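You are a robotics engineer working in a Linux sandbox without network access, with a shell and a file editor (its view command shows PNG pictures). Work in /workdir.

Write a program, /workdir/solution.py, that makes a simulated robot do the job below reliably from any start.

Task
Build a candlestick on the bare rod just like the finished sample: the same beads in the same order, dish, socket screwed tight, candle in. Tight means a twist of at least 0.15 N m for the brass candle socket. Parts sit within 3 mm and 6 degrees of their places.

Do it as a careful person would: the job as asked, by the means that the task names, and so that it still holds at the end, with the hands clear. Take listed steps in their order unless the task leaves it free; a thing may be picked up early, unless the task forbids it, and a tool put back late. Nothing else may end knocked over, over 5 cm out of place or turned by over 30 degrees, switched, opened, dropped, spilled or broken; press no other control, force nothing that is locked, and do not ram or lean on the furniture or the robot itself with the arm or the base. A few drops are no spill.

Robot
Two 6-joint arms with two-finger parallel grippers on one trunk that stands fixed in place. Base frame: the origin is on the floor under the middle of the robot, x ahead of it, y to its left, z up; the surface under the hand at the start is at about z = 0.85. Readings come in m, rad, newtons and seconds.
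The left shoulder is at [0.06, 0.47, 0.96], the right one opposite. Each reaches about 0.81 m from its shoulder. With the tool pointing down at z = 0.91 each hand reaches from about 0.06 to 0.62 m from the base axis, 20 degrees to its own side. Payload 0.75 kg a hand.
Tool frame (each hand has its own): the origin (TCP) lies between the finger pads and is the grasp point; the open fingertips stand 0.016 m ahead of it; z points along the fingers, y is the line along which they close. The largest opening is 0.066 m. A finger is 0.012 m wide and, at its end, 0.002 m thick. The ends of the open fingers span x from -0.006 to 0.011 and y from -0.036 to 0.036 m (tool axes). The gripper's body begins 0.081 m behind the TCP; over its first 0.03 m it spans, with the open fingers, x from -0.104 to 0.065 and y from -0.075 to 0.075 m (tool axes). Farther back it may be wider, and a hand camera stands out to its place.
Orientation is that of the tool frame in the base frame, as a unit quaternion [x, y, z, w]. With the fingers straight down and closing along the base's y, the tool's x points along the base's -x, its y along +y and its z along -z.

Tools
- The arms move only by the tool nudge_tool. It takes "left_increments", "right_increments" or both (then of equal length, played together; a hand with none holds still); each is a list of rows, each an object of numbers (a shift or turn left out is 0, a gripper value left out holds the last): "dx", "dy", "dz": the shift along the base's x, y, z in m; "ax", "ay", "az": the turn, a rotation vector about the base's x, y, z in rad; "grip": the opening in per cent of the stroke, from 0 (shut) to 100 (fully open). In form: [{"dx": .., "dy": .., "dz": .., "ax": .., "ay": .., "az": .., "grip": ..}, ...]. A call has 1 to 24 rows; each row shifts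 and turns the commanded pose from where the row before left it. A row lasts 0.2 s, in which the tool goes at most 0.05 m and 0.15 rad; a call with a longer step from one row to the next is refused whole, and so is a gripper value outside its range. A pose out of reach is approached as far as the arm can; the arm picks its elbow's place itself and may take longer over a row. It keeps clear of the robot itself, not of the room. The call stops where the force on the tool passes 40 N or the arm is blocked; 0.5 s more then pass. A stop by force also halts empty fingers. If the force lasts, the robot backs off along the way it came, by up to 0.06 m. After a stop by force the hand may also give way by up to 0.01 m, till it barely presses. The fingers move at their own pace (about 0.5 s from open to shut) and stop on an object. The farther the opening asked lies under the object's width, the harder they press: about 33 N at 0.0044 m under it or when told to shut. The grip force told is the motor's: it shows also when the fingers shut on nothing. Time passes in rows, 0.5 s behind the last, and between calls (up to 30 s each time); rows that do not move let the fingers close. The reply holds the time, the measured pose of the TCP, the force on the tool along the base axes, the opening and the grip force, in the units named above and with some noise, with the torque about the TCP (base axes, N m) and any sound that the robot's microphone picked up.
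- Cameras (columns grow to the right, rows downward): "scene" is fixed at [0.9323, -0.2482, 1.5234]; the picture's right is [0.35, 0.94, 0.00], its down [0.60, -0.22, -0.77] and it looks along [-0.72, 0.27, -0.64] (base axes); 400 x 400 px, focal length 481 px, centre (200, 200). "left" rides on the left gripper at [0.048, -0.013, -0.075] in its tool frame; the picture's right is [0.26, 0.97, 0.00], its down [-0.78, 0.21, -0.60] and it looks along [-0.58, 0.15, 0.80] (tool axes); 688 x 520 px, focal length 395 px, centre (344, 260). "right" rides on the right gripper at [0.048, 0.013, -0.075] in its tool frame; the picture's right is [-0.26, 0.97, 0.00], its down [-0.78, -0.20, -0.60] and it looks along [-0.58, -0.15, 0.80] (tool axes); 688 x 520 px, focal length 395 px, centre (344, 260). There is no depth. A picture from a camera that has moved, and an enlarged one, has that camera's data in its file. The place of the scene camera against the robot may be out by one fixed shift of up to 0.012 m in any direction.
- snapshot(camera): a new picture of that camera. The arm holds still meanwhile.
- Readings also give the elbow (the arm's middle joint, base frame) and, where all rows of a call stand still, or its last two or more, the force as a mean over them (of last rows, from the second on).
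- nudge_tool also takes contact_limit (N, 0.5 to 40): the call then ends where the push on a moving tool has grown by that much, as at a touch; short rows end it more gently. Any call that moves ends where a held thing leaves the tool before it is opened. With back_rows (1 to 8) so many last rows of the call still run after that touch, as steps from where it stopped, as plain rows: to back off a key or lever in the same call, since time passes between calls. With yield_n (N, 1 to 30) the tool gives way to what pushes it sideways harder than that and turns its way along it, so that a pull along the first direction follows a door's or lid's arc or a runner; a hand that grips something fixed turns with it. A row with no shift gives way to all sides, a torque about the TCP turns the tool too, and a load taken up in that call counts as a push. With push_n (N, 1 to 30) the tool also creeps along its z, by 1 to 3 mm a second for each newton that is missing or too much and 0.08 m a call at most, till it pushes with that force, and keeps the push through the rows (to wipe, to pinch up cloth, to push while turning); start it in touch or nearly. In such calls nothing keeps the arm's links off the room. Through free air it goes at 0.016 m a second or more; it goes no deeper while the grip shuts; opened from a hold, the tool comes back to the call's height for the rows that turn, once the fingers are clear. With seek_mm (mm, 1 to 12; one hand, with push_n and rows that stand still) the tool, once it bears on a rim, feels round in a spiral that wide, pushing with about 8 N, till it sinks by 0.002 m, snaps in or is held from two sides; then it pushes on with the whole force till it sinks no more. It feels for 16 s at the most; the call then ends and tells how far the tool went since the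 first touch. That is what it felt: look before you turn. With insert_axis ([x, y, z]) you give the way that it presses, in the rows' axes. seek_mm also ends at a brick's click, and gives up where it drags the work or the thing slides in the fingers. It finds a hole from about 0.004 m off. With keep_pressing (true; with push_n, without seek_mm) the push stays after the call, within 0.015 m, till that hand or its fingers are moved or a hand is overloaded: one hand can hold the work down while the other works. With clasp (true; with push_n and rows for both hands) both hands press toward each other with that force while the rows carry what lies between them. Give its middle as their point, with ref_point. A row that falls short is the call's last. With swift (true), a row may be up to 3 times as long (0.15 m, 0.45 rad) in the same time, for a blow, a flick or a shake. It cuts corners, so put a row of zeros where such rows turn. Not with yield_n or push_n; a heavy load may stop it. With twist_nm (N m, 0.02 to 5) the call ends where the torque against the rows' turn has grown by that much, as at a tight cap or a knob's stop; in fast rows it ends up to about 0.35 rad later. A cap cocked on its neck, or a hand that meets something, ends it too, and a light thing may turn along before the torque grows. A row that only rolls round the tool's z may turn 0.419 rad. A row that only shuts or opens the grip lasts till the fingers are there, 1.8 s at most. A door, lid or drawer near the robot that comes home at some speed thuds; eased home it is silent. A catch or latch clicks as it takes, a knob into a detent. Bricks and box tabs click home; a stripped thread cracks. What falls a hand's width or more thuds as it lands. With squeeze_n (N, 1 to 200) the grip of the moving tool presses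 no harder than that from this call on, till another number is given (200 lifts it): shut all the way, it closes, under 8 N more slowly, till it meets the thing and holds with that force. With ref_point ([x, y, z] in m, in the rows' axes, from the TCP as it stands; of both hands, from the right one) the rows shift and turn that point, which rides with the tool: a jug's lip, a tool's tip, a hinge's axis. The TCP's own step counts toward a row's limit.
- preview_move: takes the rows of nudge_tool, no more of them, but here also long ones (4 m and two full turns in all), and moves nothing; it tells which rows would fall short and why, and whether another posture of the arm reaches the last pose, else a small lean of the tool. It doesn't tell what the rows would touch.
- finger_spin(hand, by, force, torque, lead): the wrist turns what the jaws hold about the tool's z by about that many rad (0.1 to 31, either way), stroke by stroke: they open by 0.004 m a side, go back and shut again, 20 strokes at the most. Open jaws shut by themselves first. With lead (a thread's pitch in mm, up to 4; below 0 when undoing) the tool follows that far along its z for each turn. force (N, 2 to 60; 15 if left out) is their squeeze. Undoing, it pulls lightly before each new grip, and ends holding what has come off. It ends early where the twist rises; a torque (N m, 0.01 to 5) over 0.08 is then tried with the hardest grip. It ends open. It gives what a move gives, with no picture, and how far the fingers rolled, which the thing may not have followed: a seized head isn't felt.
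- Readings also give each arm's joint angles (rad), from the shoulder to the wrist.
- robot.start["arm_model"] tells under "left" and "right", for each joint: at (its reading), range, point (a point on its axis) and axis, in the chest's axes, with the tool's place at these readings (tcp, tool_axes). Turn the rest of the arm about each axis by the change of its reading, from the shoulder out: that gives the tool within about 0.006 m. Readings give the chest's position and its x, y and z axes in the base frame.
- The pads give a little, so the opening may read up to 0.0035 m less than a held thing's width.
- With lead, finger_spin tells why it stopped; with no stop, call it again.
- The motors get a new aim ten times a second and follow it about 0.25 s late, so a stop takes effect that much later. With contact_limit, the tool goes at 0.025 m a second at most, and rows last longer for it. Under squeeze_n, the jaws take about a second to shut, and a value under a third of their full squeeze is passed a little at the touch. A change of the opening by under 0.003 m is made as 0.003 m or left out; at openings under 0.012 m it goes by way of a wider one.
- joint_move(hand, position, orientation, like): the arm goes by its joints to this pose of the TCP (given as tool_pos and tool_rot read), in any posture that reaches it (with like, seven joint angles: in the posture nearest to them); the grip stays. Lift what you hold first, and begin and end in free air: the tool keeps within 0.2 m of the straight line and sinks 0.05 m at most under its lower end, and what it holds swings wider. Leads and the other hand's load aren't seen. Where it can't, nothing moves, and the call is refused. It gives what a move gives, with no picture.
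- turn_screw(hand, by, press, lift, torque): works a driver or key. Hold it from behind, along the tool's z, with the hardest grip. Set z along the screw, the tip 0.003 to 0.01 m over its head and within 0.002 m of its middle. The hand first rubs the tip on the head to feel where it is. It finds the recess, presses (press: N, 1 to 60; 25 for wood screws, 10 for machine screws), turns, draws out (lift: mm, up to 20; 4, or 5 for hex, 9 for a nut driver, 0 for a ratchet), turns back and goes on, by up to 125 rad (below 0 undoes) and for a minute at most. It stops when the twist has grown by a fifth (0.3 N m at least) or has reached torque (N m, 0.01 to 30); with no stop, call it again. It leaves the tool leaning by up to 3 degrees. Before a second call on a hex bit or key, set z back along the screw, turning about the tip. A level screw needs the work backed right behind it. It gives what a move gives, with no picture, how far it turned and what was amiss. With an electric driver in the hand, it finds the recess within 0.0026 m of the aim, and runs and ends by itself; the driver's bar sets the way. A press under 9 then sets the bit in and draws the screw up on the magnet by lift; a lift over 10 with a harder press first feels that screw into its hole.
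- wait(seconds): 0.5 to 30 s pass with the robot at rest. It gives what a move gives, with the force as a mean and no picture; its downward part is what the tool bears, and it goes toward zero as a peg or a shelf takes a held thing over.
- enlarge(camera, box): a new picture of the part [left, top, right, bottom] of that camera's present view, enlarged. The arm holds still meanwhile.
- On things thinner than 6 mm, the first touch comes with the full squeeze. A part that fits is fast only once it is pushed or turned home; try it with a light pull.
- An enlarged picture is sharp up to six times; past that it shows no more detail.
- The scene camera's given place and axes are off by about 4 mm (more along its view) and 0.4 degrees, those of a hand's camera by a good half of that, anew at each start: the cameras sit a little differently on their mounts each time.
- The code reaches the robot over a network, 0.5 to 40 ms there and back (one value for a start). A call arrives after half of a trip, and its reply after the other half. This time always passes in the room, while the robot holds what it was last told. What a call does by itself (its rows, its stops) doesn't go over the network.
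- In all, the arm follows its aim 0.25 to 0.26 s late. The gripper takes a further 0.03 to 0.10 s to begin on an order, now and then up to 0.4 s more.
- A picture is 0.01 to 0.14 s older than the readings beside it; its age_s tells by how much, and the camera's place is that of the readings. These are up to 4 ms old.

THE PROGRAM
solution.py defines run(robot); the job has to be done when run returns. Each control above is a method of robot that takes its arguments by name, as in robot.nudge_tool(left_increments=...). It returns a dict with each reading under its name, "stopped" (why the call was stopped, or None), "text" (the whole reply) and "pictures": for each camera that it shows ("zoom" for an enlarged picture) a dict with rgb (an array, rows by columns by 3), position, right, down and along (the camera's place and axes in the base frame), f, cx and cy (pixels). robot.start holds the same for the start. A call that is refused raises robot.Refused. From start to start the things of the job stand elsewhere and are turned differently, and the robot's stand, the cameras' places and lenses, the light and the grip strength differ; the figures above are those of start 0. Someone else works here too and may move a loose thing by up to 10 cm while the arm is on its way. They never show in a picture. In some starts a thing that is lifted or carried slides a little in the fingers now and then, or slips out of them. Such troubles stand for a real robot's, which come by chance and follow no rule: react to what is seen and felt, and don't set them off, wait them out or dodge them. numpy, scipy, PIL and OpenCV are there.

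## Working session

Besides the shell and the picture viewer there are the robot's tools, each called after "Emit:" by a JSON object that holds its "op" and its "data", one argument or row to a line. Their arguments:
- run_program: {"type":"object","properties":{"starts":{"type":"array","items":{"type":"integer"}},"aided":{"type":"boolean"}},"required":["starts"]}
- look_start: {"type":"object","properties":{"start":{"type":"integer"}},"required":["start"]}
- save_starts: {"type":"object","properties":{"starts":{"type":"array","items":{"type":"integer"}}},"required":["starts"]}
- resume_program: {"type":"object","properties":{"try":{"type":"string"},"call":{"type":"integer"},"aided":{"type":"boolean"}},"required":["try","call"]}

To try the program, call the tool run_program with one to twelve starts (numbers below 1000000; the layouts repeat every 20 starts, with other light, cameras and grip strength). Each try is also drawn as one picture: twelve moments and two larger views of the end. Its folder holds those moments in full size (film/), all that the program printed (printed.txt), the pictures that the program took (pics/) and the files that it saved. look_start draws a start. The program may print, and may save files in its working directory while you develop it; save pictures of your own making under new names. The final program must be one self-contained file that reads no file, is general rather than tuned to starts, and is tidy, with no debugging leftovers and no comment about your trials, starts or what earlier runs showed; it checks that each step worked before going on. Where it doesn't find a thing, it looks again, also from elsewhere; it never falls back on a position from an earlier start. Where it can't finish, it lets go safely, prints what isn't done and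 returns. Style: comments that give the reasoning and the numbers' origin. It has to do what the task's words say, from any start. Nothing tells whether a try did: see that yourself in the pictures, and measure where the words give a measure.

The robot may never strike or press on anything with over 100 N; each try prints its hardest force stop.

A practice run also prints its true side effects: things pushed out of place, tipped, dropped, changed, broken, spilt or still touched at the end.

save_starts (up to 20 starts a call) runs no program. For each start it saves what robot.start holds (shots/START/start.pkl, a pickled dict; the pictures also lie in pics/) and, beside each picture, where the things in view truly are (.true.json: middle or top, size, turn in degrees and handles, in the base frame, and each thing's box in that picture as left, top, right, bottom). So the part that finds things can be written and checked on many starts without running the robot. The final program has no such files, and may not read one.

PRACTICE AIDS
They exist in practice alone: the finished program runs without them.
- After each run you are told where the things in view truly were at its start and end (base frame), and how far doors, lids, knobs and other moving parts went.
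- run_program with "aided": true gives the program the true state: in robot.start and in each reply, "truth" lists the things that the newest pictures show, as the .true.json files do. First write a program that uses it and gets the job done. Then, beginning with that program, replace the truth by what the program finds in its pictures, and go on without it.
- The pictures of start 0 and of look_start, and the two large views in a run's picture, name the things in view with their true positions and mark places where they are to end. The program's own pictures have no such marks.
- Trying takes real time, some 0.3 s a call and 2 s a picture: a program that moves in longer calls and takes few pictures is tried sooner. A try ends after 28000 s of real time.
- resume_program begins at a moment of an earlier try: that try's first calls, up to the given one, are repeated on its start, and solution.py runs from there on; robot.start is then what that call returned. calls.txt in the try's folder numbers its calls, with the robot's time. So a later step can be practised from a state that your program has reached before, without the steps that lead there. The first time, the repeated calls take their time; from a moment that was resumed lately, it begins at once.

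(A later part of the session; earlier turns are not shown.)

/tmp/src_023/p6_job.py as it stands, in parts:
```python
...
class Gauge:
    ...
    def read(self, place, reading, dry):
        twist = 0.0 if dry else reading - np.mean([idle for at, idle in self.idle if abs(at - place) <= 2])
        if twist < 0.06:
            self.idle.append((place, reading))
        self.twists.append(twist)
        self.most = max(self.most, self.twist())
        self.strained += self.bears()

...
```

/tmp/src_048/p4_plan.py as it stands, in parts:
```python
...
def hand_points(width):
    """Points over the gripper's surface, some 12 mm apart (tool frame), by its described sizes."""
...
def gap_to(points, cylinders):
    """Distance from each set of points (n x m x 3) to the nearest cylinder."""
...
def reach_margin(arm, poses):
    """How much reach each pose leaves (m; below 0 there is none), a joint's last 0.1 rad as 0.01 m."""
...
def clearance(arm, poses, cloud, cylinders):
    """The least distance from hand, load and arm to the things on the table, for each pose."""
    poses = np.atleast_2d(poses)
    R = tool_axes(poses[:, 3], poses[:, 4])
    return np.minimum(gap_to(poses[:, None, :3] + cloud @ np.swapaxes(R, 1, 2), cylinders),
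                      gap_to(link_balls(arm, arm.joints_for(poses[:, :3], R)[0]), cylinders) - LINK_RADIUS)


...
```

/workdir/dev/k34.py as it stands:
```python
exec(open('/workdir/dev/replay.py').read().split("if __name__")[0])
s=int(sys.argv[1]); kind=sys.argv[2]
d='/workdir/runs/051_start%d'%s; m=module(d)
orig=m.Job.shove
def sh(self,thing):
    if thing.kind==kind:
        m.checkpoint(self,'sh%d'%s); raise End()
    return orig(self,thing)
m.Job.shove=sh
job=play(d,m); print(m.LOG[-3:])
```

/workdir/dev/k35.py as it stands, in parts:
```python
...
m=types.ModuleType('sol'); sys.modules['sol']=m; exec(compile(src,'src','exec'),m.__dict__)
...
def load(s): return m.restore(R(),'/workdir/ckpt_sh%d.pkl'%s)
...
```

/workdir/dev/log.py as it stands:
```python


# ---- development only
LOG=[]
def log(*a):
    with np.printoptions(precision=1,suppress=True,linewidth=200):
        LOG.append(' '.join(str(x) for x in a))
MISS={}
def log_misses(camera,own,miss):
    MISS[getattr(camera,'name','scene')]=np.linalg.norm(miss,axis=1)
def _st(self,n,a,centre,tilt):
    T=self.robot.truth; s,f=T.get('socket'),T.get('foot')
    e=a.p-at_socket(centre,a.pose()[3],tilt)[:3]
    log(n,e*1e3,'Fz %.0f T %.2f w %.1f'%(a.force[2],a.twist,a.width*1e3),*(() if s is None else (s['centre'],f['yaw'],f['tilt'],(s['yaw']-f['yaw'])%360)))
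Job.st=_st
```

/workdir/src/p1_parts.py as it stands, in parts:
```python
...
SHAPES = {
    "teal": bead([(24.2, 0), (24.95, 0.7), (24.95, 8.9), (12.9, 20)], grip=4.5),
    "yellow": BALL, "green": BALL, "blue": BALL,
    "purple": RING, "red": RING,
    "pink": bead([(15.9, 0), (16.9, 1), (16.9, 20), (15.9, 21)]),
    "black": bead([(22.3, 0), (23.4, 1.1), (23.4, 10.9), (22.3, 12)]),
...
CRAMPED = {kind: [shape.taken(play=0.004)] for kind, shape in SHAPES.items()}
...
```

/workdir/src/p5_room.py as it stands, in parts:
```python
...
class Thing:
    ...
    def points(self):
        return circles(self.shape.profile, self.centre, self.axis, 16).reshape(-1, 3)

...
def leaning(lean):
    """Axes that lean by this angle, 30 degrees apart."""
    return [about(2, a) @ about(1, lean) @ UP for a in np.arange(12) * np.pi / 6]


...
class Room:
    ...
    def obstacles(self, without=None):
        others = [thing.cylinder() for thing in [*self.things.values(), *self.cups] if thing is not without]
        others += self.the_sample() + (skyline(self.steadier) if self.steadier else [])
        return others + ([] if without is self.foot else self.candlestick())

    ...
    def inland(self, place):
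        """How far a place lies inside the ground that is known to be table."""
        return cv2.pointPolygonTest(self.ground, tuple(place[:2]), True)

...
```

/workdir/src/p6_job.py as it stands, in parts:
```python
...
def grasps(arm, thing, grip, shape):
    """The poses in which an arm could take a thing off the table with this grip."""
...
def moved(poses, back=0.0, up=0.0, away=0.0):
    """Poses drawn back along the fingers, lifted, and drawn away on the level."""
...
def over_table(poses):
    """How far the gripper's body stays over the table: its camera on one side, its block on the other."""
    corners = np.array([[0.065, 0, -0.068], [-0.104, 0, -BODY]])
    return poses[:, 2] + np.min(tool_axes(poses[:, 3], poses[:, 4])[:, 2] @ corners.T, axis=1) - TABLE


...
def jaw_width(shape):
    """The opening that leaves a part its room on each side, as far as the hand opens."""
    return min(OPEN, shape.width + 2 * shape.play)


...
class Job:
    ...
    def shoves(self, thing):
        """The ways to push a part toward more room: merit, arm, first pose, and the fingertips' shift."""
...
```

Emit:
{"op": "run_program", "data": {
  "starts": [0,2,3,5,6,7,11,14],
  "aided": true
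}}

```text
start 0: the program ran to its end; ended at 626 s after 439 calls; force stops 0; side effects: none; picture: runs/052_start0/film.png
truly, at the start (base frame, m): candlestick foot middle [0.35, 0.022, 0.939], turned -86.0 degrees; teal cone bead middle [0.351, -0.186, 0.86], turned -40.0 degrees; yellow ball bead middle [0.26, 0.008, 0.863], turned 159.0 degrees; purple ring bead middle [0.457, -0.054, 0.857], turned -79.0 degrees; pink drum bead middle [0.312, 0.238, 0.861], turned -4.0 degrees; black disc bead middle [0.275, -0.088, 0.856], turned -93.0 degrees; orange spindle bead middle [0.323, 0.142, 0.86], turned -43.0 degrees; green ball bead middle [0.275, -0.231, 0.863], turned -159.0 degrees; grey drip dish middle [0.441, 0.135, 0.855], turned -88.0 degrees; cream candle middle [0.27, -0.177, 0.89], turned 46.0 degrees; brass candle socket middle [0.375, -0.306, 0.865], turned 119.0 degrees; finished sample candlestick middle [0.405, 0.256, 0.98], turned -83.0 degrees; blue ball bead middle [0.356, -0.08, 0.863], turned -90.0 degrees; clean paper cup middle [0.54, 0.285, 0.892], turned -95.0 degrees; candle block middle [0.438, -0.17, 0.862], turned -90.0 degrees; clean paper cup middle [0.55, 0.19, 0.892], turned -40.0 degrees
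truly, at the end (base frame, m): candlestick foot middle [0.35, 0.022, 0.939], turned -86.0 degrees; teal cone bead middle [0.371, -0.25, 0.86], turned -94.0 degrees; yellow ball bead middle [0.26, 0.008, 0.863], turned 159.0 degrees; purple ring bead middle [0.457, -0.054, 0.857], turned -79.0 degrees; pink drum bead middle [0.312, 0.238, 0.861], turned -4.0 degrees; black disc bead middle [0.275, -0.088, 0.856], turned -93.0 degrees; orange spindle bead middle [0.323, 0.142, 0.86], turned -43.0 degrees; green ball bead middle [0.297, -0.199, 0.863], turned -77.0 degrees; grey drip dish middle [0.399, 0.127, 0.855], turned -119.0 degrees; cream candle middle [0.343, -0.148, 0.861], turned -30.0 degrees; brass candle socket middle [0.422, -0.101, 0.865], turned 142.0 degrees; finished sample candlestick middle [0.405, 0.256, 0.98], turned -83.0 degrees; candle block middle [0.438, -0.17, 0.862], turned -90.0 degrees; clean paper cup middle [0.54, 0.285, 0.892], turned -95.0 degrees; blue ball bead middle [0.356, -0.08, 0.863], turned -90.0 degrees; scale tare button middle [0.544, -0.235, 0.869], slid to -0.0 (shut 0.0, open 0.002)
truly, parts that move: scale tare button slides from 0 (shut) to 2 (open) mm: -0 at the start, -0 to -0 on the way, -0 at the end
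Setback: it isn't where it was.
Setback: it isn't where it was.
Setback: it isn't where it was.
Setback: it isn't where it was.
Setback: it isn't where it was.

start 2: the program ran to its end; ended at 834 s after 579 calls; force stops 0; side effects: none; picture: runs/052_start2/film.png
truly, at the start (base frame, m): candlestick foot middle [0.354, 0.037, 0.939], turned -87.0 degrees; teal cone bead middle [0.349, -0.198, 0.86], turned -87.0 degrees; yellow ball bead middle [0.287, 0.149, 0.863], turned -47.0 degrees; purple ring bead middle [0.44, -0.087, 0.857], turned 125.0 degrees; pink drum bead middle [0.249, 0.225, 0.861], turned -59.0 degrees; black disc bead middle [0.291, -0.069, 0.856], turned 178.0 degrees; orange spindle bead middle [0.355, 0.139, 0.86], turned -93.0 degrees; green ball bead middle [0.302, -0.315, 0.863], turned 63.0 degrees; grey drip dish middle [0.444, 0.141, 0.855], turned -89.0 degrees; cream candle middle [0.313, -0.128, 0.89], turned 7.0 degrees; brass candle socket middle [0.393, -0.266, 0.865], turned -164.0 degrees; blue ball bead middle [0.356, -0.08, 0.863], turned -90.0 degrees; finished sample candlestick middle [0.411, 0.256, 0.98], turned -85.0 degrees; candle block middle [0.438, -0.17, 0.862], turned -90.0 degrees; red ring bead middle [0.452, 0.03, 0.857], turned -90.0 degrees; clean paper cup middle [0.55, 0.0, 0.892], turned -80.0 degrees
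truly, at the end (base frame, m): candlestick foot middle [0.354, 0.037, 0.939], turned -87.0 degrees; teal cone bead middle [0.349, -0.198, 0.86], turned -87.0 degrees; yellow ball bead middle [0.287, 0.149, 0.863], turned -47.0 degrees; purple ring bead middle [0.44, -0.087, 0.857], turned 125.0 degrees; pink drum bead middle [0.249, 0.225, 0.861], turned -59.0 degrees; black disc bead middle [0.294, -0.076, 0.856], turned 176.0 degrees; orange spindle bead middle [0.355, 0.139, 0.86], turned -93.0 degrees; green ball bead middle [0.302, -0.315, 0.863], turned 63.0 degrees; grey drip dish middle [0.268, 0.1, 0.855], turned 165.0 degrees; cream candle middle [0.289, -0.173, 0.86], turned -30.0 degrees; brass candle socket middle [0.464, -0.019, 0.864], turned -81.0 degrees; finished sample candlestick middle [0.411, 0.256, 0.98], turned -85.0 degrees; candle block middle [0.438, -0.17, 0.862], turned -90.0 degrees; clean paper cup middle [0.54, 0.285, 0.892], turned -95.0 degrees; blue ball bead middle [0.356, -0.08, 0.863], turned -90.0 degrees; scale tare button middle [0.544, -0.235, 0.869], slid to -0.0 (shut 0.0, open 0.002)
truly, parts that move: scale tare button slides from 0 (shut) to 2 (open) mm: -0 at the start, -0 to -0 on the way, -0 at the end
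Setback: it isn't where it was.
Setback: it isn't where it was.
Setback: it isn't where it was.
Setback: it isn't where it was.
Setback: it isn't where it was.
Setback: it isn't where it was.
Setback: no hand can get at the socket.
Setback: the socket can't be found.
Setback: no hand can get at the socket.
Setback: the socket can't be found.
Setback: no hand can get at the socket.
Setback: the socket can't be found.
Setback: no hand can get at the socket.
Setback: the socket can't be found.

start 3: the program ran to its end; ended at 757 s after 511 calls; force stops 0; side effects: none; picture: runs/052_start3/film.png
truly, at the start (base frame, m): candlestick foot middle [0.447, -0.078, 0.939], turned -95.0 degrees; teal cone bead middle [0.366, -0.271, 0.86], turned -92.0 degrees; yellow ball bead middle [0.405, 0.023, 0.863], turned -86.0 degrees; purple ring bead middle [0.546, -0.136, 0.857], turned -89.0 degrees; pink drum bead middle [0.383, 0.195, 0.861], turned -56.0 degrees; black disc bead middle [0.363, -0.181, 0.856], turned -87.0 degrees; orange spindle bead middle [0.382, 0.104, 0.86], turned 94.0 degrees; green ball bead middle [0.475, -0.38, 0.863], turned 102.0 degrees; grey drip dish middle [0.488, 0.035, 0.855], turned -103.0 degrees; cream candle middle [0.452, -0.246, 0.89], turned -72.0 degrees; brass candle socket middle [0.543, -0.413, 0.865], turned -52.0 degrees; blue ball bead middle [0.456, -0.18, 0.863], turned -90.0 degrees; finished sample candlestick middle [0.498, 0.14, 0.98], turned -87.0 degrees; candle block middle [0.538, -0.27, 0.862], turned -90.0 degrees; red ring bead middle [0.552, -0.07, 0.857], turned -90.0 degrees; clean paper cup middle [0.65, -0.1, 0.892], turned -80.0 degrees
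truly, at the end (base frame, m): candlestick foot middle [0.447, -0.078, 0.939], turned -95.0 degrees; teal cone bead middle [0.366, -0.271, 0.86], turned -92.0 degrees; yellow ball bead middle [0.424, 0.05, 0.863], turned -68.0 degrees; purple ring bead middle [0.546, -0.136, 0.857], turned -89.0 degrees; pink drum bead middle [0.383, 0.195, 0.861], turned -56.0 degrees; black disc bead middle [0.373, -0.15, 0.856], turned -85.0 degrees; orange spindle bead middle [0.382, 0.104, 0.86], turned 94.0 degrees; green ball bead middle [0.475, -0.38, 0.863], turned 102.0 degrees; grey drip dish middle [0.45, -0.276, 0.855], turned -139.0 degrees; cream candle middle [0.504, 0.027, 0.86], turned -87.0 degrees; brass candle socket middle [0.498, -0.325, 0.865], turned -97.0 degrees; blue ball bead middle [0.456, -0.18, 0.863], turned -90.0 degrees; finished sample candlestick middle [0.498, 0.14, 0.98], turned -87.0 degrees; candle block middle [0.538, -0.27, 0.862], turned -90.0 degrees
truly, parts that move: scale tare button slides from 0 (shut) to 2 (open) mm: -0 at the start, -0 to -0 on the way, -0 at the end
Setback: it isn't where it was.
Setback: it isn't where it was.
Setback: it isn't where it was.
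Setback: it isn't where it was.
Setback: it isn't where it was.
Setback: it isn't where it was.

start 5: the program ran to its end; ended at 637 s after 442 calls; force stops 0; side effects: none; picture: runs/052_start5/film.png
truly, at the start (base frame, m): candlestick foot middle [0.399, -0.013, 0.939], turned -88.0 degrees; teal cone bead middle [0.403, -0.217, 0.86], turned -94.0 degrees; yellow ball bead middle [0.308, 0.111, 0.863], turned 101.0 degrees; purple ring bead middle [0.497, -0.132, 0.857], turned 38.0 degrees; pink drum bead middle [0.322, 0.177, 0.861], turned 158.0 degrees; black disc bead middle [0.321, -0.129, 0.856], turned 95.0 degrees; orange spindle bead middle [0.379, 0.088, 0.86], turned -77.0 degrees; green ball bead middle [0.481, -0.317, 0.863], turned -12.0 degrees; grey drip dish middle [0.475, 0.101, 0.855], turned -102.0 degrees; cream candle middle [0.319, -0.279, 0.89], turned 117.0 degrees; brass candle socket middle [0.382, -0.295, 0.865], turned -65.0 degrees; finished sample candlestick middle [0.422, 0.211, 0.98], turned -81.0 degrees; blue ball bead middle [0.406, -0.13, 0.863], turned -90.0 degrees; candle block middle [0.488, -0.22, 0.862], turned -90.0 degrees; red ring bead middle [0.502, -0.02, 0.857], turned -90.0 degrees; clean paper cup middle [0.59, 0.235, 0.892], turned -95.0 degrees
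truly, at the end (base frame, m): candlestick foot middle [0.399, -0.013, 0.939], turned -88.0 degrees; teal cone bead middle [0.403, -0.217, 0.86], turned -94.0 degrees; yellow ball bead middle [0.308, 0.111, 0.863], turned 101.0 degrees; purple ring bead middle [0.497, -0.132, 0.857], turned 38.0 degrees; pink drum bead middle [0.329, 0.178, 0.861], turned 159.0 degrees; black disc bead middle [0.321, -0.129, 0.856], turned 95.0 degrees; orange spindle bead middle [0.379, 0.088, 0.86], turned -77.0 degrees; green ball bead middle [0.481, -0.317, 0.863], turned -12.0 degrees; grey drip dish middle [0.482, 0.05, 0.855], turned -150.0 degrees; cream candle middle [0.324, -0.275, 0.86], turned -89.0 degrees; brass candle socket middle [0.32, -0.2, 0.864], turned -29.0 degrees; finished sample candlestick middle [0.422, 0.211, 0.98], turned -81.0 degrees; candle block middle [0.488, -0.22, 0.862], turned -90.0 degrees; blue ball bead middle [0.406, -0.13, 0.863], turned -90.0 degrees
truly, parts that move: scale tare button slides from 0 (shut) to 2 (open) mm: -0 at the start, -0 to -0 on the way, -0 at the end
Setback: it isn't where it was.
Setback: it isn't where it was.
Setback: it isn't where it was.
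Setback: it isn't where it was.
Setback: it isn't where it was.
Setback: it isn't where it was.

start 6: the program ran to its end; ended at 979 s after 594 calls; force stops 0; side effects: none; picture: runs/052_start6/film.png
truly, at the start (base frame, m): candlestick foot middle [0.445, 0.08, 0.939], turned -90.0 degrees; teal cone bead middle [0.427, -0.1, 0.86], turned 12.0 degrees; yellow ball bead middle [0.359, 0.053, 0.863], turned -134.0 degrees; purple ring bead middle [0.376, 0.204, 0.857], turned -1.0 degrees; pink drum bead middle [0.407, 0.274, 0.861], turned -7.0 degrees; black disc bead middle [0.397, -0.026, 0.856], turned -91.0 degrees; orange spindle bead middle [0.448, 0.189, 0.86], turned -75.0 degrees; green ball bead middle [0.544, -0.25, 0.863], turned -71.0 degrees; grey drip dish middle [0.534, 0.193, 0.855], turned -89.0 degrees; cream candle middle [0.398, -0.217, 0.89], turned 15.0 degrees; brass candle socket middle [0.428, -0.162, 0.865], turned 29.0 degrees; blue ball bead middle [0.456, -0.03, 0.863], turned -90.0 degrees; finished sample candlestick middle [0.509, 0.31, 0.98], turned -77.0 degrees; candle block middle [0.538, -0.12, 0.862], turned -90.0 degrees; red ring bead middle [0.552, 0.08, 0.857], turned -90.0 degrees; clean paper cup middle [0.64, 0.145, 0.892], turned -125.0 degrees
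truly, at the end (base frame, m): candlestick foot middle [0.445, 0.08, 0.939], turned -90.0 degrees; teal cone bead middle [0.427, -0.1, 0.86], turned 12.0 degrees; yellow ball bead middle [0.359, 0.053, 0.863], turned -134.0 degrees; purple ring bead middle [0.376, 0.204, 0.857], turned -1.0 degrees; pink drum bead middle [0.407, 0.274, 0.861], turned -7.0 degrees; black disc bead middle [0.401, -0.024, 0.856], turned -91.0 degrees; orange spindle bead middle [0.448, 0.189, 0.86], turned -75.0 degrees; green ball bead middle [0.544, -0.25, 0.863], turned -71.0 degrees; grey drip dish middle [0.526, 0.173, 0.855], turned -95.0 degrees; cream candle middle [0.505, -0.002, 0.861], turned 26.0 degrees; brass candle socket middle [0.475, -0.169, 0.865], turned -45.0 degrees; finished sample candlestick middle [0.509, 0.31, 0.98], turned -77.0 degrees
truly, parts that move: scale tare button slides from 0 (shut) to 2 (open) mm: -0 at the start, -0 to -0 on the way, -0 at the end
Setback: it isn't where it was.
Setback: no hand can get at the candle.
Setback: it isn't where it was.
Setback: things have been moved.
Setback: things have been moved.
Setback: things have been moved.
Setback: things have been moved.
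Setback: things have been moved.
Setback: things have been moved.

start 7: the program ran to its end; ended at 624 s after 425 calls; force stops 0; side effects: none; picture: runs/052_start7/film.png
truly, at the start (base frame, m): candlestick foot middle [0.406, -0.045, 0.939], turned -94.0 degrees; teal cone bead middle [0.357, -0.311, 0.86], turned -25.0 degrees; yellow ball bead middle [0.399, 0.051, 0.863], turned 32.0 degrees; purple ring bead middle [0.473, -0.158, 0.857], turned -100.0 degrees; pink drum bead middle [0.503, 0.06, 0.861], turned -13.0 degrees; black disc bead middle [0.35, -0.189, 0.856], turned -88.0 degrees; orange spindle bead middle [0.303, -0.109, 0.86], turned 108.0 degrees; green ball bead middle [0.504, -0.342, 0.863], turned -44.0 degrees; grey drip dish middle [0.306, 0.162, 0.854], turned 88.0 degrees; cream candle middle [0.454, -0.429, 0.89], turned -119.0 degrees; brass candle socket middle [0.329, -0.458, 0.865], turned -165.0 degrees; blue ball bead middle [0.406, -0.18, 0.863], turned -90.0 degrees; finished sample candlestick middle [0.45, 0.166, 0.98], turned -76.0 degrees; candle block middle [0.488, -0.27, 0.862], turned -90.0 degrees; red ring bead middle [0.502, -0.07, 0.857], turned -90.0 degrees; scale tare button middle [0.594, -0.335, 0.869], slid to -0.0 (shut 0.0, open 0.002)
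truly, at the end (base frame, m): candlestick foot middle [0.406, -0.045, 0.939], turned -94.0 degrees; teal cone bead middle [0.357, -0.311, 0.86], turned -25.0 degrees; yellow ball bead middle [0.397, -0.248, 0.863], turned 83.0 degrees; purple ring bead middle [0.473, -0.158, 0.857], turned -100.0 degrees; pink drum bead middle [0.503, 0.06, 0.861], turned -13.0 degrees; black disc bead middle [0.35, -0.189, 0.856], turned -88.0 degrees; orange spindle bead middle [0.303, -0.109, 0.86], turned 108.0 degrees; green ball bead middle [0.472, -0.348, 0.863], turned -44.0 degrees; grey drip dish middle [0.328, 0.027, 0.855], turned 68.0 degrees; cream candle middle [0.325, 0.103, 0.89], turned -13.0 degrees; brass candle socket middle [0.315, -0.254, 0.864], turned 103.0 degrees; blue ball bead middle [0.406, -0.18, 0.863], turned -90.0 degrees; finished sample candlestick middle [0.45, 0.166, 0.98], turned -76.0 degrees; candle block middle [0.488, -0.27, 0.862], turned -90.0 degrees
truly, parts that move: scale tare button slides from 0 (shut) to 2 (open) mm: -0 at the start, -0 to -0 on the way, -0 at the end
Setback: it isn't where it was.
Setback: it isn't where it was.

start 11: the program ran to its end; ended at 621 s after 428 calls; force stops 0; side effects: none; picture: runs/052_start11/film.png
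truly, at the start (base frame, m): candlestick foot middle [0.365, 0.063, 0.939], turned -91.0 degrees; teal cone bead middle [0.316, -0.132, 0.86], turned 136.0 degrees; yellow ball bead middle [0.409, 0.189, 0.863], turned 135.0 degrees; purple ring bead middle [0.511, -0.01, 0.857], turned -82.0 degrees; pink drum bead middle [0.331, 0.192, 0.861], turned -65.0 degrees; black disc bead middle [0.311, -0.035, 0.856], turned -90.0 degrees; orange spindle bead middle [0.303, 0.305, 0.86], turned 175.0 degrees; green ball bead middle [0.418, -0.11, 0.863], turned -169.0 degrees; grey drip dish middle [0.489, 0.17, 0.855], turned -87.0 degrees; cream candle middle [0.391, -0.273, 0.89], turned 109.0 degrees; brass candle socket middle [0.515, -0.235, 0.865], turned -159.0 degrees; finished sample candlestick middle [0.428, 0.297, 0.98], turned -87.0 degrees; blue ball bead middle [0.406, -0.03, 0.863], turned -90.0 degrees; candle block middle [0.488, -0.12, 0.862], turned -90.0 degrees; clean paper cup middle [0.59, 0.335, 0.892], turned -95.0 degrees; red ring bead middle [0.502, 0.08, 0.857], turned -90.0 degrees
truly, at the end (base frame, m): candlestick foot middle [0.365, 0.063, 0.939], turned -91.0 degrees; teal cone bead middle [0.328, -0.122, 0.86], turned 149.0 degrees; yellow ball bead middle [0.409, 0.189, 0.863], turned 135.0 degrees; purple ring bead middle [0.503, -0.001, 0.857], turned -76.0 degrees; pink drum bead middle [0.331, 0.192, 0.861], turned -65.0 degrees; black disc bead middle [0.311, -0.035, 0.856], turned -90.0 degrees; orange spindle bead middle [0.303, 0.305, 0.86], turned 175.0 degrees; green ball bead middle [0.418, -0.11, 0.863], turned -169.0 degrees; grey drip dish middle [0.481, 0.176, 0.855], turned -91.0 degrees; cream candle middle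 [0.377, -0.076, 0.89], turned 135.0 degrees; brass candle socket middle [0.397, -0.179, 0.864], turned 155.0 degrees; finished sample candlestick middle [0.428, 0.297, 0.98], turned -87.0 degrees
truly, parts that move: scale tare button slides from 0 (shut) to 2 (open) mm: -0 at the start, -0 to -0 on the way, -0 at the end
Setback: it isn't where it was.
Setback: it isn't where it was.

start 14: the program ran to its end; ended at 546 s after 404 calls; force stops 0; side effects: none; picture: runs/052_start14/film.png
truly, at the start (base frame, m): candlestick foot middle [0.381, 0.083, 0.939], turned -90.0 degrees; teal cone bead middle [0.414, -0.27, 0.86], turned -11.0 degrees; yellow ball bead middle [0.332, 0.339, 0.863], turned -136.0 degrees; purple ring bead middle [0.483, -0.002, 0.857], turned -70.0 degrees; pink drum bead middle [0.333, 0.258, 0.861], turned -76.0 degrees; black disc bead middle [0.34, -0.039, 0.856], turned -99.0 degrees; orange spindle bead middle [0.36, 0.18, 0.86], turned -101.0 degrees; green ball bead middle [0.404, -0.101, 0.863], turned -147.0 degrees; grey drip dish middle [0.451, 0.187, 0.855], turned -76.0 degrees; cream candle middle [0.4, -0.206, 0.89], turned -45.0 degrees; brass candle socket middle [0.492, -0.237, 0.865], turned -156.0 degrees; finished sample candlestick middle [0.46, 0.3, 0.98], turned -75.0 degrees; steel plate middle [0.633, -0.453, 0.864], turned -90.0 degrees; steel plate middle [0.633, -0.452, 0.86], turned -90.0 degrees; red ring bead middle [0.502, 0.08, 0.857], turned -90.0 degrees; clean paper cup middle [0.59, 0.335, 0.892], turned -95.0 degrees
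truly, at the end (base frame, m): candlestick foot middle [0.381, 0.083, 0.939], turned -90.0 degrees; teal cone bead middle [0.414, -0.27, 0.86], turned -11.0 degrees; yellow ball bead middle [0.332, 0.339, 0.863], turned -136.0 degrees; purple ring bead middle [0.472, 0.003, 0.857], turned -69.0 degrees; pink drum bead middle [0.333, 0.258, 0.861], turned -76.0 degrees; black disc bead middle [0.34, -0.039, 0.856], turned -99.0 degrees; orange spindle bead middle [0.36, 0.18, 0.86], turned -101.0 degrees; green ball bead middle [0.404, -0.101, 0.863], turned -147.0 degrees; grey drip dish middle [0.472, 0.178, 0.855], turned -84.0 degrees; cream candle middle [0.472, -0.197, 0.89], turned -56.0 degrees; brass candle socket middle [0.423, -0.173, 0.865], turned 148.0 degrees; finished sample candlestick middle [0.46, 0.3, 0.98], turned -75.0 degrees
truly, parts that move: scale tare button slides from 0 (shut) to 2 (open) mm: -0 at the start, -0 to -0 on the way, -0 at the end
```

```bash
cd /workdir; for s in 0 2 3 5 6 7 11 14; do echo "== $s"; grep -E "RESULT (lies|GAVE|cramped|back|no take|cups)" runs/052_start$s/log.txt | sed -e 's/RESULT //' -e 's/array//g' -e 's/[][(),]//g' -e 's/\. / /g' -e 's/  */ /g' | cut -c1-110 | paste -sd'|' ; done; grep -h -c Traceback runs/052_*/log.txt | tr '\n' ' '
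```

```text
== 0
back candle 270 -177 890 0 272 -181 890 0 94|cramped candle 0 272 -181 890 0 -> 297.9 -150.5 890 295 -152 890 0 126|cramped dish 1 441 135 855 0 -> 400.6 127 854.1 399 127 855 0 149|cramped teal 0 351 -186 860 0 -> 373.5 -250.6 860 371 -250 860 0 186|cramped green 0 275 -231 863 0 -> 299.4 -199.8 863 297 -199 863 0 210|lies candle 340 -142 861 90|cramped candle 1 340 -142 861 90 -> 350 -150.7 860.4 337 -144 861 90 279|cramped candle 2 337 -144 861 90 -> 348 -150.6 860.4 344 -149 861 90 313|back candle 344 -149 861 90 343 -148 861 90 350|lies socket 377 -308 865 0|cramped socket 0 377 -308 865 0 -> 425.5 -101 865 423 -99 865 0 407|back socket 423 -99 865 0 422 -101 865 0 439|cups 546.9 280.3 543.5 92.2 555.5 189.9 552 -0.9 0
== 2
back candle 313 -128 890 0 313 -126 890 0 109|cramped candle 2 313 -126 890 0 -> 326.1 -128.6 890 319 -130 890 0 141|cramped dish 0 444 141 855 0 -> 274.8 100.9 854.1 268 100 855 0 170|cramped black 0 291 -69 856 0 -> 300.2 -74 856 294 -76 856 0 201|cramped socket 0 393 -266 865 0 -> 425.4 -24.8 865 419 -26 865 0 228|lies candle 292 -171 861 90|cramped candle 1 292 -171 861 90 -> 297.7 -169.5 860.5 292 -172 860 90 345|cramped candle 2 292 -172 860 90 -> 296.5 -170.9 860.5 291 -173 860 90 390|back candle 291 -173 860 90 289 -173 860 90 434|lies socket 464 -19 864 88|no take|GAVE UP back socket the socket can't be found 578|cups 547.2 286.4 557.4 -3.7 553.3 189.3 547.1 97 0
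== 3
back candle 452 -246 890 0 451 -247 890 0 99|cramped candle 0 451 -247 890 0 -> 523.6 -200 890 523 -199 890 0 124|cramped dish 1 488 35 855 0 -> 449.7 -275.6 854.1 450 -276 855 0 154|cramped yellow 0 405 23 863 0 -> 424.1 48.6 863 424 50 863 0 179|cramped black 0 363 -181 856 0 -> 374 -150.8 856 373 -150 856 0 203|lies candle 473 -211 861 90|cramped candle 1 473 -211 861 90 -> 473.2 -212.9 860.5 472 -213 860 90 265|no take|back candle 472 -213 860 90 504 27 860 90 415|lies socket 498 -349 865 0|cramped socket 0 498 -349 865 0 -> 499.8 -324.8 865 498 -325 865 0 479|back socket 498 -325 865 0 498 -325 865 0 511|cups 650.3 -98.1 642.8 -8.8 650.7 89.6 641.7 190.4 0
== 5
back candle 319 -279 890 0 318 -281 890 0 90|cramped candle 2 318 -281 890 0 -> 325.8 50 890 329 49 890 0 121|cramped dish 1 475 101 855 0 -> 474.5 51.8 854.1 482 50 855 0 146|cramped pink 0 322 177 861 0 -> 324.5 177 860.5 329 178 861 0 169|cramped socket 0 382 -295 865 0 -> 323.8 -200.6 865 328 -200 865 0 197|lies candle 279 52 860 90|cramped candle 1 279 52 860 90 -> 323.6 -276.3 860.4 327 -276 860 90 267|cramped candle 2 327 -276 860 90 -> 323.1 -275.9 860.4 327 -276 860 90 303|back candle 327 -276 860 90 324 -275 860 90 343|lies socket 362 -200 864 88|cramped socket 0 362 -200 864 88 -> 323.6 -201.2 863.8 322 -200 864 87 403|back socket 322 -200 864 87 320 -200 864 87 442|cups 587.2 236.5 597.2 139.3 598.1 -49.8 585.2 45.2 0
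== 6
back candle 398 -217 890 0 399 -217 890 0 93|cramped candle 0 399 -217 890 0 -> 526.5 -49.8 890 527 -47 890 0 130|cramped dish 2 534 193 855 0 -> 522.8 175.2 854.1 526 173 855 0 157|cramped black 0 397 -26 856 0 -> 400.5 -25.9 856 401 -24 856 0 186|cramped socket 0 428 -162 865 0 -> 499.9 -199.7 865 502 -197 865 0 218|lies candle 505 -2 861 90|no take|no take|GAVE UP back candle things have been moved 507|lies socket 503 -200 865 0|cramped socket 0 503 -200 865 0 -> 473.7 -173.7 865 475 -171 865 0 562|back socket 475 -171 865 0 475 -169 865 0 594|cups 642.8 335.7 651.4 49.2 643.9 139.2 654.2 238.1 0
== 7
back candle 454 -429 890 0 456 -429 890 0 96|cramped candle 1 456 -429 890 0 -> 348.4 99.8 890 348 102 890 0 124|cramped dish 1 306 162 854 0 -> 325.9 24.4 854.1 328 27 855 0 153|cramped yellow 0 399 51 863 0 -> 398.1 -250.1 863 397 -248 863 0 184|cramped green 0 504 -342 863 0 -> 472.6 -349.8 863 472 -348 863 0 206|lies candle 349 98 890 0|cramped candle 1 349 98 890 0 -> 349.4 99.5 890 350 102 890 0 261|cramped candle 2 350 102 890 0 -> 325.4 102.5 890 325 104 890 0 294|back candle 325 104 890 0 325 103 890 0 335|lies socket 390 -437 865 180|cramped socket 0 390 -437 865 180 -> 323.9 -251.7 867.8 318 -249 864 88 389|back socket 318 -249 864 88 315 -254 864 87 425|cups 602.2 -101.9 595.8 185.8 603.2 88.7 589.6 -6.9 0
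== 11
back candle 391 -273 890 0 389 -274 890 0 92|cramped candle 1 389 -274 890 0 -> 373.6 -73.9 890 376 -72 890 0 123|cramped dish 2 489 170 855 0 -> 474.7 176 854.1 481 176 855 0 147|cramped purple 0 511 -10 857 0 -> 499.6 -1 857.5 503 -1 857 0 174|cramped teal 0 316 -132 860 0 -> 325.1 -122.8 860 328 -122 860 0 199|lies candle 375 -71 890 0|cramped candle 1 375 -71 890 0 -> 375.6 -76 890 377 -75 890 0 258|cramped candle 2 377 -75 890 0 -> 374.9 -77.7 890 377 -77 890 0 291|back candle 377 -77 890 0 377 -76 890 0 327|lies socket 534 -218 864 87|cramped socket 0 534 -218 864 87 -> 398.4 -176.2 863.8 400 -176 864 88 391|back socket 400 -176 864 88 397 -179 864 87 428|cups 599.7 47.9 588.7 144 597.5 230.9 589.4 327.9 0
== 14
back candle 400 -206 890 0 400 -207 890 0 93|cramped candle 2 400 -207 890 0 -> 448.7 -200 890 446 -196 890 0 121|cramped dish 2 451 187 855 0 -> 473.4 175.4 854.1 472 178 855 0 149|cramped socket 0 492 -237 865 0 -> 399.2 -174.7 865 398 -171 865 0 175|cramped purple 0 483 -2 857 0 -> 474.4 -0.4 857.5 472 3 857 0 206|lies candle 447 -197 890 0|cramped candle 1 447 -197 890 0 -> 474.3 -201.1 890 472 -197 890 0 256|cramped candle 2 472 -197 890 0 -> 475.9 -200.4 890 474 -197 890 0 286|back candle 474 -197 890 0 472 -197 890 0 318|lies socket 399 -173 865 0|cramped socket 0 399 -173 865 0 -> 424.5 -176.1 865 423 -172 865 0 374|back socket 423 -172 865 0 423 -173 865 0 404|cups 592.1 139.7 602.1 46.2 597.2 330.4 603.4 235.7 0
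0 0 0 0 0 0 0 0 
```

```bash
cd /workdir && awk '/RESULT lies candle/,/GAVE UP back candle/' runs/052_start6/log.txt | grep -vE "  find .*merit (0\.[0-6]|-)" | cut -c1-150 | uniq | awk 'NR<8 || /SETB|pick|check|shove|relay|stands/' | head -40; sed -i 's/051_start/052_start/; s/sh%d/sh1%02d/' dev/k34.py; for a in "2 socket" "6 candle"; do (OMP_NUM_THREADS=1 timeout 500 python3 dev/k34.py $a 2>&1 | tail -3 | cut -c1-300) & done; wait
```

```text
RESULT lies candle (array([505.,  -2., 861.]), 90)
RESULT no take
SETBACK _get ('candle',) no hand can get at the candle 247
  find candle [505.   -3.3 860.4] [-44.   89.8   0.1] merit 0.93
  find candle [505.   -3.3 860.4] [-44.1  89.8   0.1] merit 0.93
  find candle [506.9  -7.2 860.4] [ 43.9 -89.9  -0.1] merit 0.80
  find candle [506.9  -7.2 860.4] [ 44.  -89.8  -0. ] merit 0.80
pick candle left yaw -1.33 tilt 0.70 [ 222.6 -188.1  889.5] False 0 miss 0.59
SETBACK _get ('candle',) it isn't where it was 277
pick candle left yaw -1.33 tilt 0.70 [ 221.6 -189.5  890.1] False 0 miss 0.59
  check candle seen 1.00 sup 0.00 inside 0.00 [ 0. -0. -0.]
SETBACK _get ('candle',) things have been moved 315
pick candle left yaw -1.33 tilt 0.70 [ 222.8 -189.2  889.7] False 0 miss 0.57
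  check candle seen 1.00 sup 0.00 inside 0.00 [ 0.  0. -0.]
SETBACK _get ('candle',) things have been moved 353
pick candle left yaw -1.33 tilt 0.60 [ 222.7 -186.1  889.8] False 0 miss 0.57
  check candle seen 1.00 sup 0.00 inside 0.00 [-0.  0.  0.]
SETBACK _get ('candle',) things have been moved 391
pick candle left yaw -1.33 tilt 0.70 [ 222.5 -189.6  889.8] False 0 miss 0.57
  check candle seen 1.00 sup 0.00 inside 0.00 [ 0. -0. -0.]
SETBACK _get ('candle',) things have been moved 429
pick candle left yaw -1.33 tilt 0.60 [ 222.4 -186.1  889.8] False 0 miss 0.56
  check candle seen 1.00 sup 0.01 inside 0.00 [ 0. -0. -0.]
SETBACK _get ('candle',) things have been moved 467
pick candle left yaw -1.33 tilt 0.70 [ 222.6 -189.3  890. ] False 0 miss 0.55
  check candle seen 1.00 sup 0.00 inside 0.00 [-0. -0.  0.]
SETBACK _get ('candle',) things have been moved 505
Setback: it isn't where it was.
['RESULT no take', 'RESULT no take', 'CHECKPOINT sh106 call 247']
Setback: it isn't where it was.
Setback: it isn't where it was.
['RESULT no take', '  stands seen 0.80 sup 0.77 [-0.5  0.6  0. ]', 'CHECKPOINT sh102 call 466']
```

```bash
cd /workdir && cat > dev/k38.py <<'P'
exec(open("/workdir/dev/k35.py").read().split("\nif __name__")[0])
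for s,kind in ((106,'candle'),(102,'socket')):
    job=load(s); room=job.room
    for t in [*room.things.values(),*room.cups,room.foot,room.sample]: t.shape=m.SHAPES[t.kind]; t.tried=[]
    t=room.things[kind]; obs=room.obstacles(without=t)
    print('==',s,t.centre*1e3,t.axis*100,'own gap',m.gap_to(t.points()[None],obs)*1e3,'inland %.3f'%room.inland(t.centre))
    for o in obs:
        if np.hypot(*(np.array(o[:2])-t.centre[:2]))<.12: print('   near',np.array(o)*1e3)
    for arm in job.arms:
      for sh in m.CRAMPED[kind]:
        for g in m.GRIPS+m.TOPPLED_GRIPS:
            P=m.grasps(arm,t,g,sh); P=P[m.over_table(P)>.013]
            for p in P:
                st=np.array([m.moved(p,back=b) for b in (0,.015,.03,.05)]+[m.moved(p,up=.04)])
                r=m.reach_margin(arm,st).min(); c=m.clearance(arm,st,m.hand_points(m.jaw_width(sh)),obs)
                if r>-0.01 and c.min()>-0.012: print('  ',arm.name,sh.grip,g,p[3:]*100,'reach %.0f'%(r*1e3),c*1e3)
    for way in m.leaning(np.pi/2):
        gaps=m.gap_to(t.points()+np.linspace(0,m.SHOVE,6)[:,None,None]*way,obs)
        if gaps.min()>-0.004: print('  way',way[:2]*10,gaps*1e3,'inland %.0f'%(room.inland(t.centre+m.SHOVE*way)*1e3))
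    print('  shoves',[(round(x[0],2),x[1].name,x[3][:2]*1e3) for x in job.shoves(t)])
P
OMP_NUM_THREADS=1 timeout 550 python3 dev/k38.py
```

```text
== 106 [505.   -3.2 860.4] [-44.1  89.8   0.1] own gap [9.4] inland 0.046
   near [456.  -31.9  15.5 876.1]
   near [553.   78.1  24.5 865.2]
   near [400.9 -25.6  23.4 862. ]
   near [445.6  78.6  51.9 874. ]
   near [ 445.6   78.6    3.  1027.8]
   near [445.6  78.6  25.  874. ]
   left 0.04 1.25 [202.7 -32. ] reach 6 [-9.9 -5.9 -5.2 -4.9  5.2]
   left 0.062 1.4 [202.7 -17. ] reach -3 [-9.  -0.2  1.8 -0.6  3.5]
   left 0.062 -1.3 [-111.4   27. ] reach 9 [-7.8 -9.6 -5.6 -9.6  2.1]
  way [10.  0.] [ 9.4 15.6 22.3 29.5 25.4 22.3] inland 1
  way [8.7 5. ] [ 9.4 11.6 15.  19.3 13.1  4.6] inland 8
  way [5.  8.7] [9.4 7.  5.8 5.9 6.5 6.7] inland 25
  way [-8.7 -5. ] [ 9.4  8.5  8.9  9.9 12.1 13.7] inland 85
  way [ -0. -10.] [ 9.4 16.6 24.1 19.7 14.8  9.9] inland 45
  way [ 5.  -8.7] [ 9.4 18.3 27.2 25.9 17.6  9.7] inland 23
  way [ 8.7 -5. ] [ 9.4 18.  26.6 35.2 31.3 28.6] inland 7
  shoves [(np.float64(-inf), 'left', array([77.8,  0. ])), (np.float64(-inf), 'left', array([77.8,  0. ])), (np.float64(-inf), 'left', array([77.8,  0. ])), (np.float64(-inf), 'right', array([77.8,  0. ])), (np.float64(-inf), 'right', array([77.8,  0. ])), (np.float64(-inf), 'right', array([77.8,  0. ])), (np.float64(-inf), 'left', array([76.1, 43.9])), (np.float64(-inf), 'left', array([76.1, 43.9])), (np.float64(-inf), 'left', array([76.1, 43.9])), (np.float64(-inf), 'right', array([76.1, 43.9])), (np.float64(-inf), 'right', array([76.1, 43.9])), (np.float64(-inf), 'right', array([76.1, 43.9])), (np.float64(-inf), 'left', array([35.6, 61.6])), (np.float64(-inf), 'left', array([35.6, 61.6])), (np.float64(-inf), 'left', array([35.6, 61.6])), (np.float64(-inf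), 'right', array([35.6, 61.6])), (np.float64(-inf), 'right', array([35.6, 61.6])), (np.float64(-inf), 'right', array([35.6, 61.6])), (np.float64(-inf), 'left', array([-76.7, -44.3])), (np.float64(-inf), 'left', array([-76.7, -44.3])), (np.float64(-inf), 'left', array([-76.7, -44.3])), (np.float64(-inf), 'right', array([-76.7, -44.3])), (np.float64(-inf), 'right', array([-76.7, -44.3])), (np.float64(-inf), 'right', array([-76.7, -44.3])), (np.float64(-inf), 'left', array([ -0. , -63.8])), (np.float64(-inf), 'left', array([ -0. , -63.8])), (np.float64(-inf), 'left', array([ -0. , -63.8])), (np.float64(-inf), 'right', array([ -0. , -63.8])), (np.float64(-inf), 'right', array([ -0. , -63.8])), (np.float64(-inf), 'right', array([ -0. , -63.8])), (np.float64(-inf), 'left', array([ 30.4, -52.6])), (np.float64(-inf), 'left', array([ 30.4, -52.6])), (np.float64(-inf), 'left', array([ 30.4, -52.6])), (np.float64(-inf), 'right', array([ 30.4, -52.6])), (np.float64(-inf), 'right', array([ 30.4, -52.6])), (np.float64(-inf), 'right', array([ 30.4, -52.6])), (np.float64(-inf), 'left', array([ 57.3, -33.1])), (np.float64(-inf), 'left', array([ 57.3, -33.1])), (np.float64(-inf), 'left', array([ 57.3, -33.1])), (np.float64(-inf), 'right', array([ 57.3, -33.1])), (np.float64(-inf), 'right', array([ 57.3, -33.1])), (np.float64(-inf), 'right', array([ 57.3, -33.1]))]
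== 102 [469.9 -16.5 863.8] [98.2 19.   0.1] own gap [12.4] inland -0.016
   near [445.5 -85.4  24.5 864.9]
   near [458.4  31.9  24.5 865. ]
   near [556.1   2.7  38.5 933. ]
   left 0.018000000000000002 2.2 [19.2 63. ] reach 6 [-0.5  2.2 -0.6 -0.5  0.7]
   right 0.018000000000000002 1.9 [19.2 33. ] reach 24 [ 2.2  7.3 18.1 11.6 27.8]
   right 0.018000000000000002 2.2 [19.2 63. ] reach 51 [ 0.6  2.2 -0.6 -0.5  0.7]
  way [-10.   0.] [12.4 10.8  8.1  7.8  9.9 14.1] inland 29
  way [-8.7 -5. ] [12.4 15.4 17.4 16.2 13.6 11.4] inland 20
  way [ 5.  -8.7] [12.4 20.4 22.3 17.8 15.  14.2] inland -43
  way [ 8.7 -5. ] [12.4 17.6 21.2 14.8  9.2  4.8] inland -57
  shoves [(np.float64(-inf), 'left', array([-63.,   0.])), (np.float64(-inf), 'left', array([-63.,   0.])), (np.float64(-inf), 'left', array([-63.,   0.])), (np.float64(-inf), 'right', array([-63.,   0.])), (np.float64(-inf), 'right', array([-63.,   0.])), (np.float64(-inf), 'right', array([-63.,   0.])), (np.float64(-inf), 'left', array([-53.4, -30.8])), (np.float64(-inf), 'left', array([-53.4, -30.8])), (np.float64(-inf), 'left', array([-53.4, -30.8])), (np.float64(-inf), 'right', array([-53.4, -30.8])), (np.float64(-inf), 'right', array([-53.4, -30.8])), (np.float64(-inf), 'right', array([-53.4, -30.8]))]
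```

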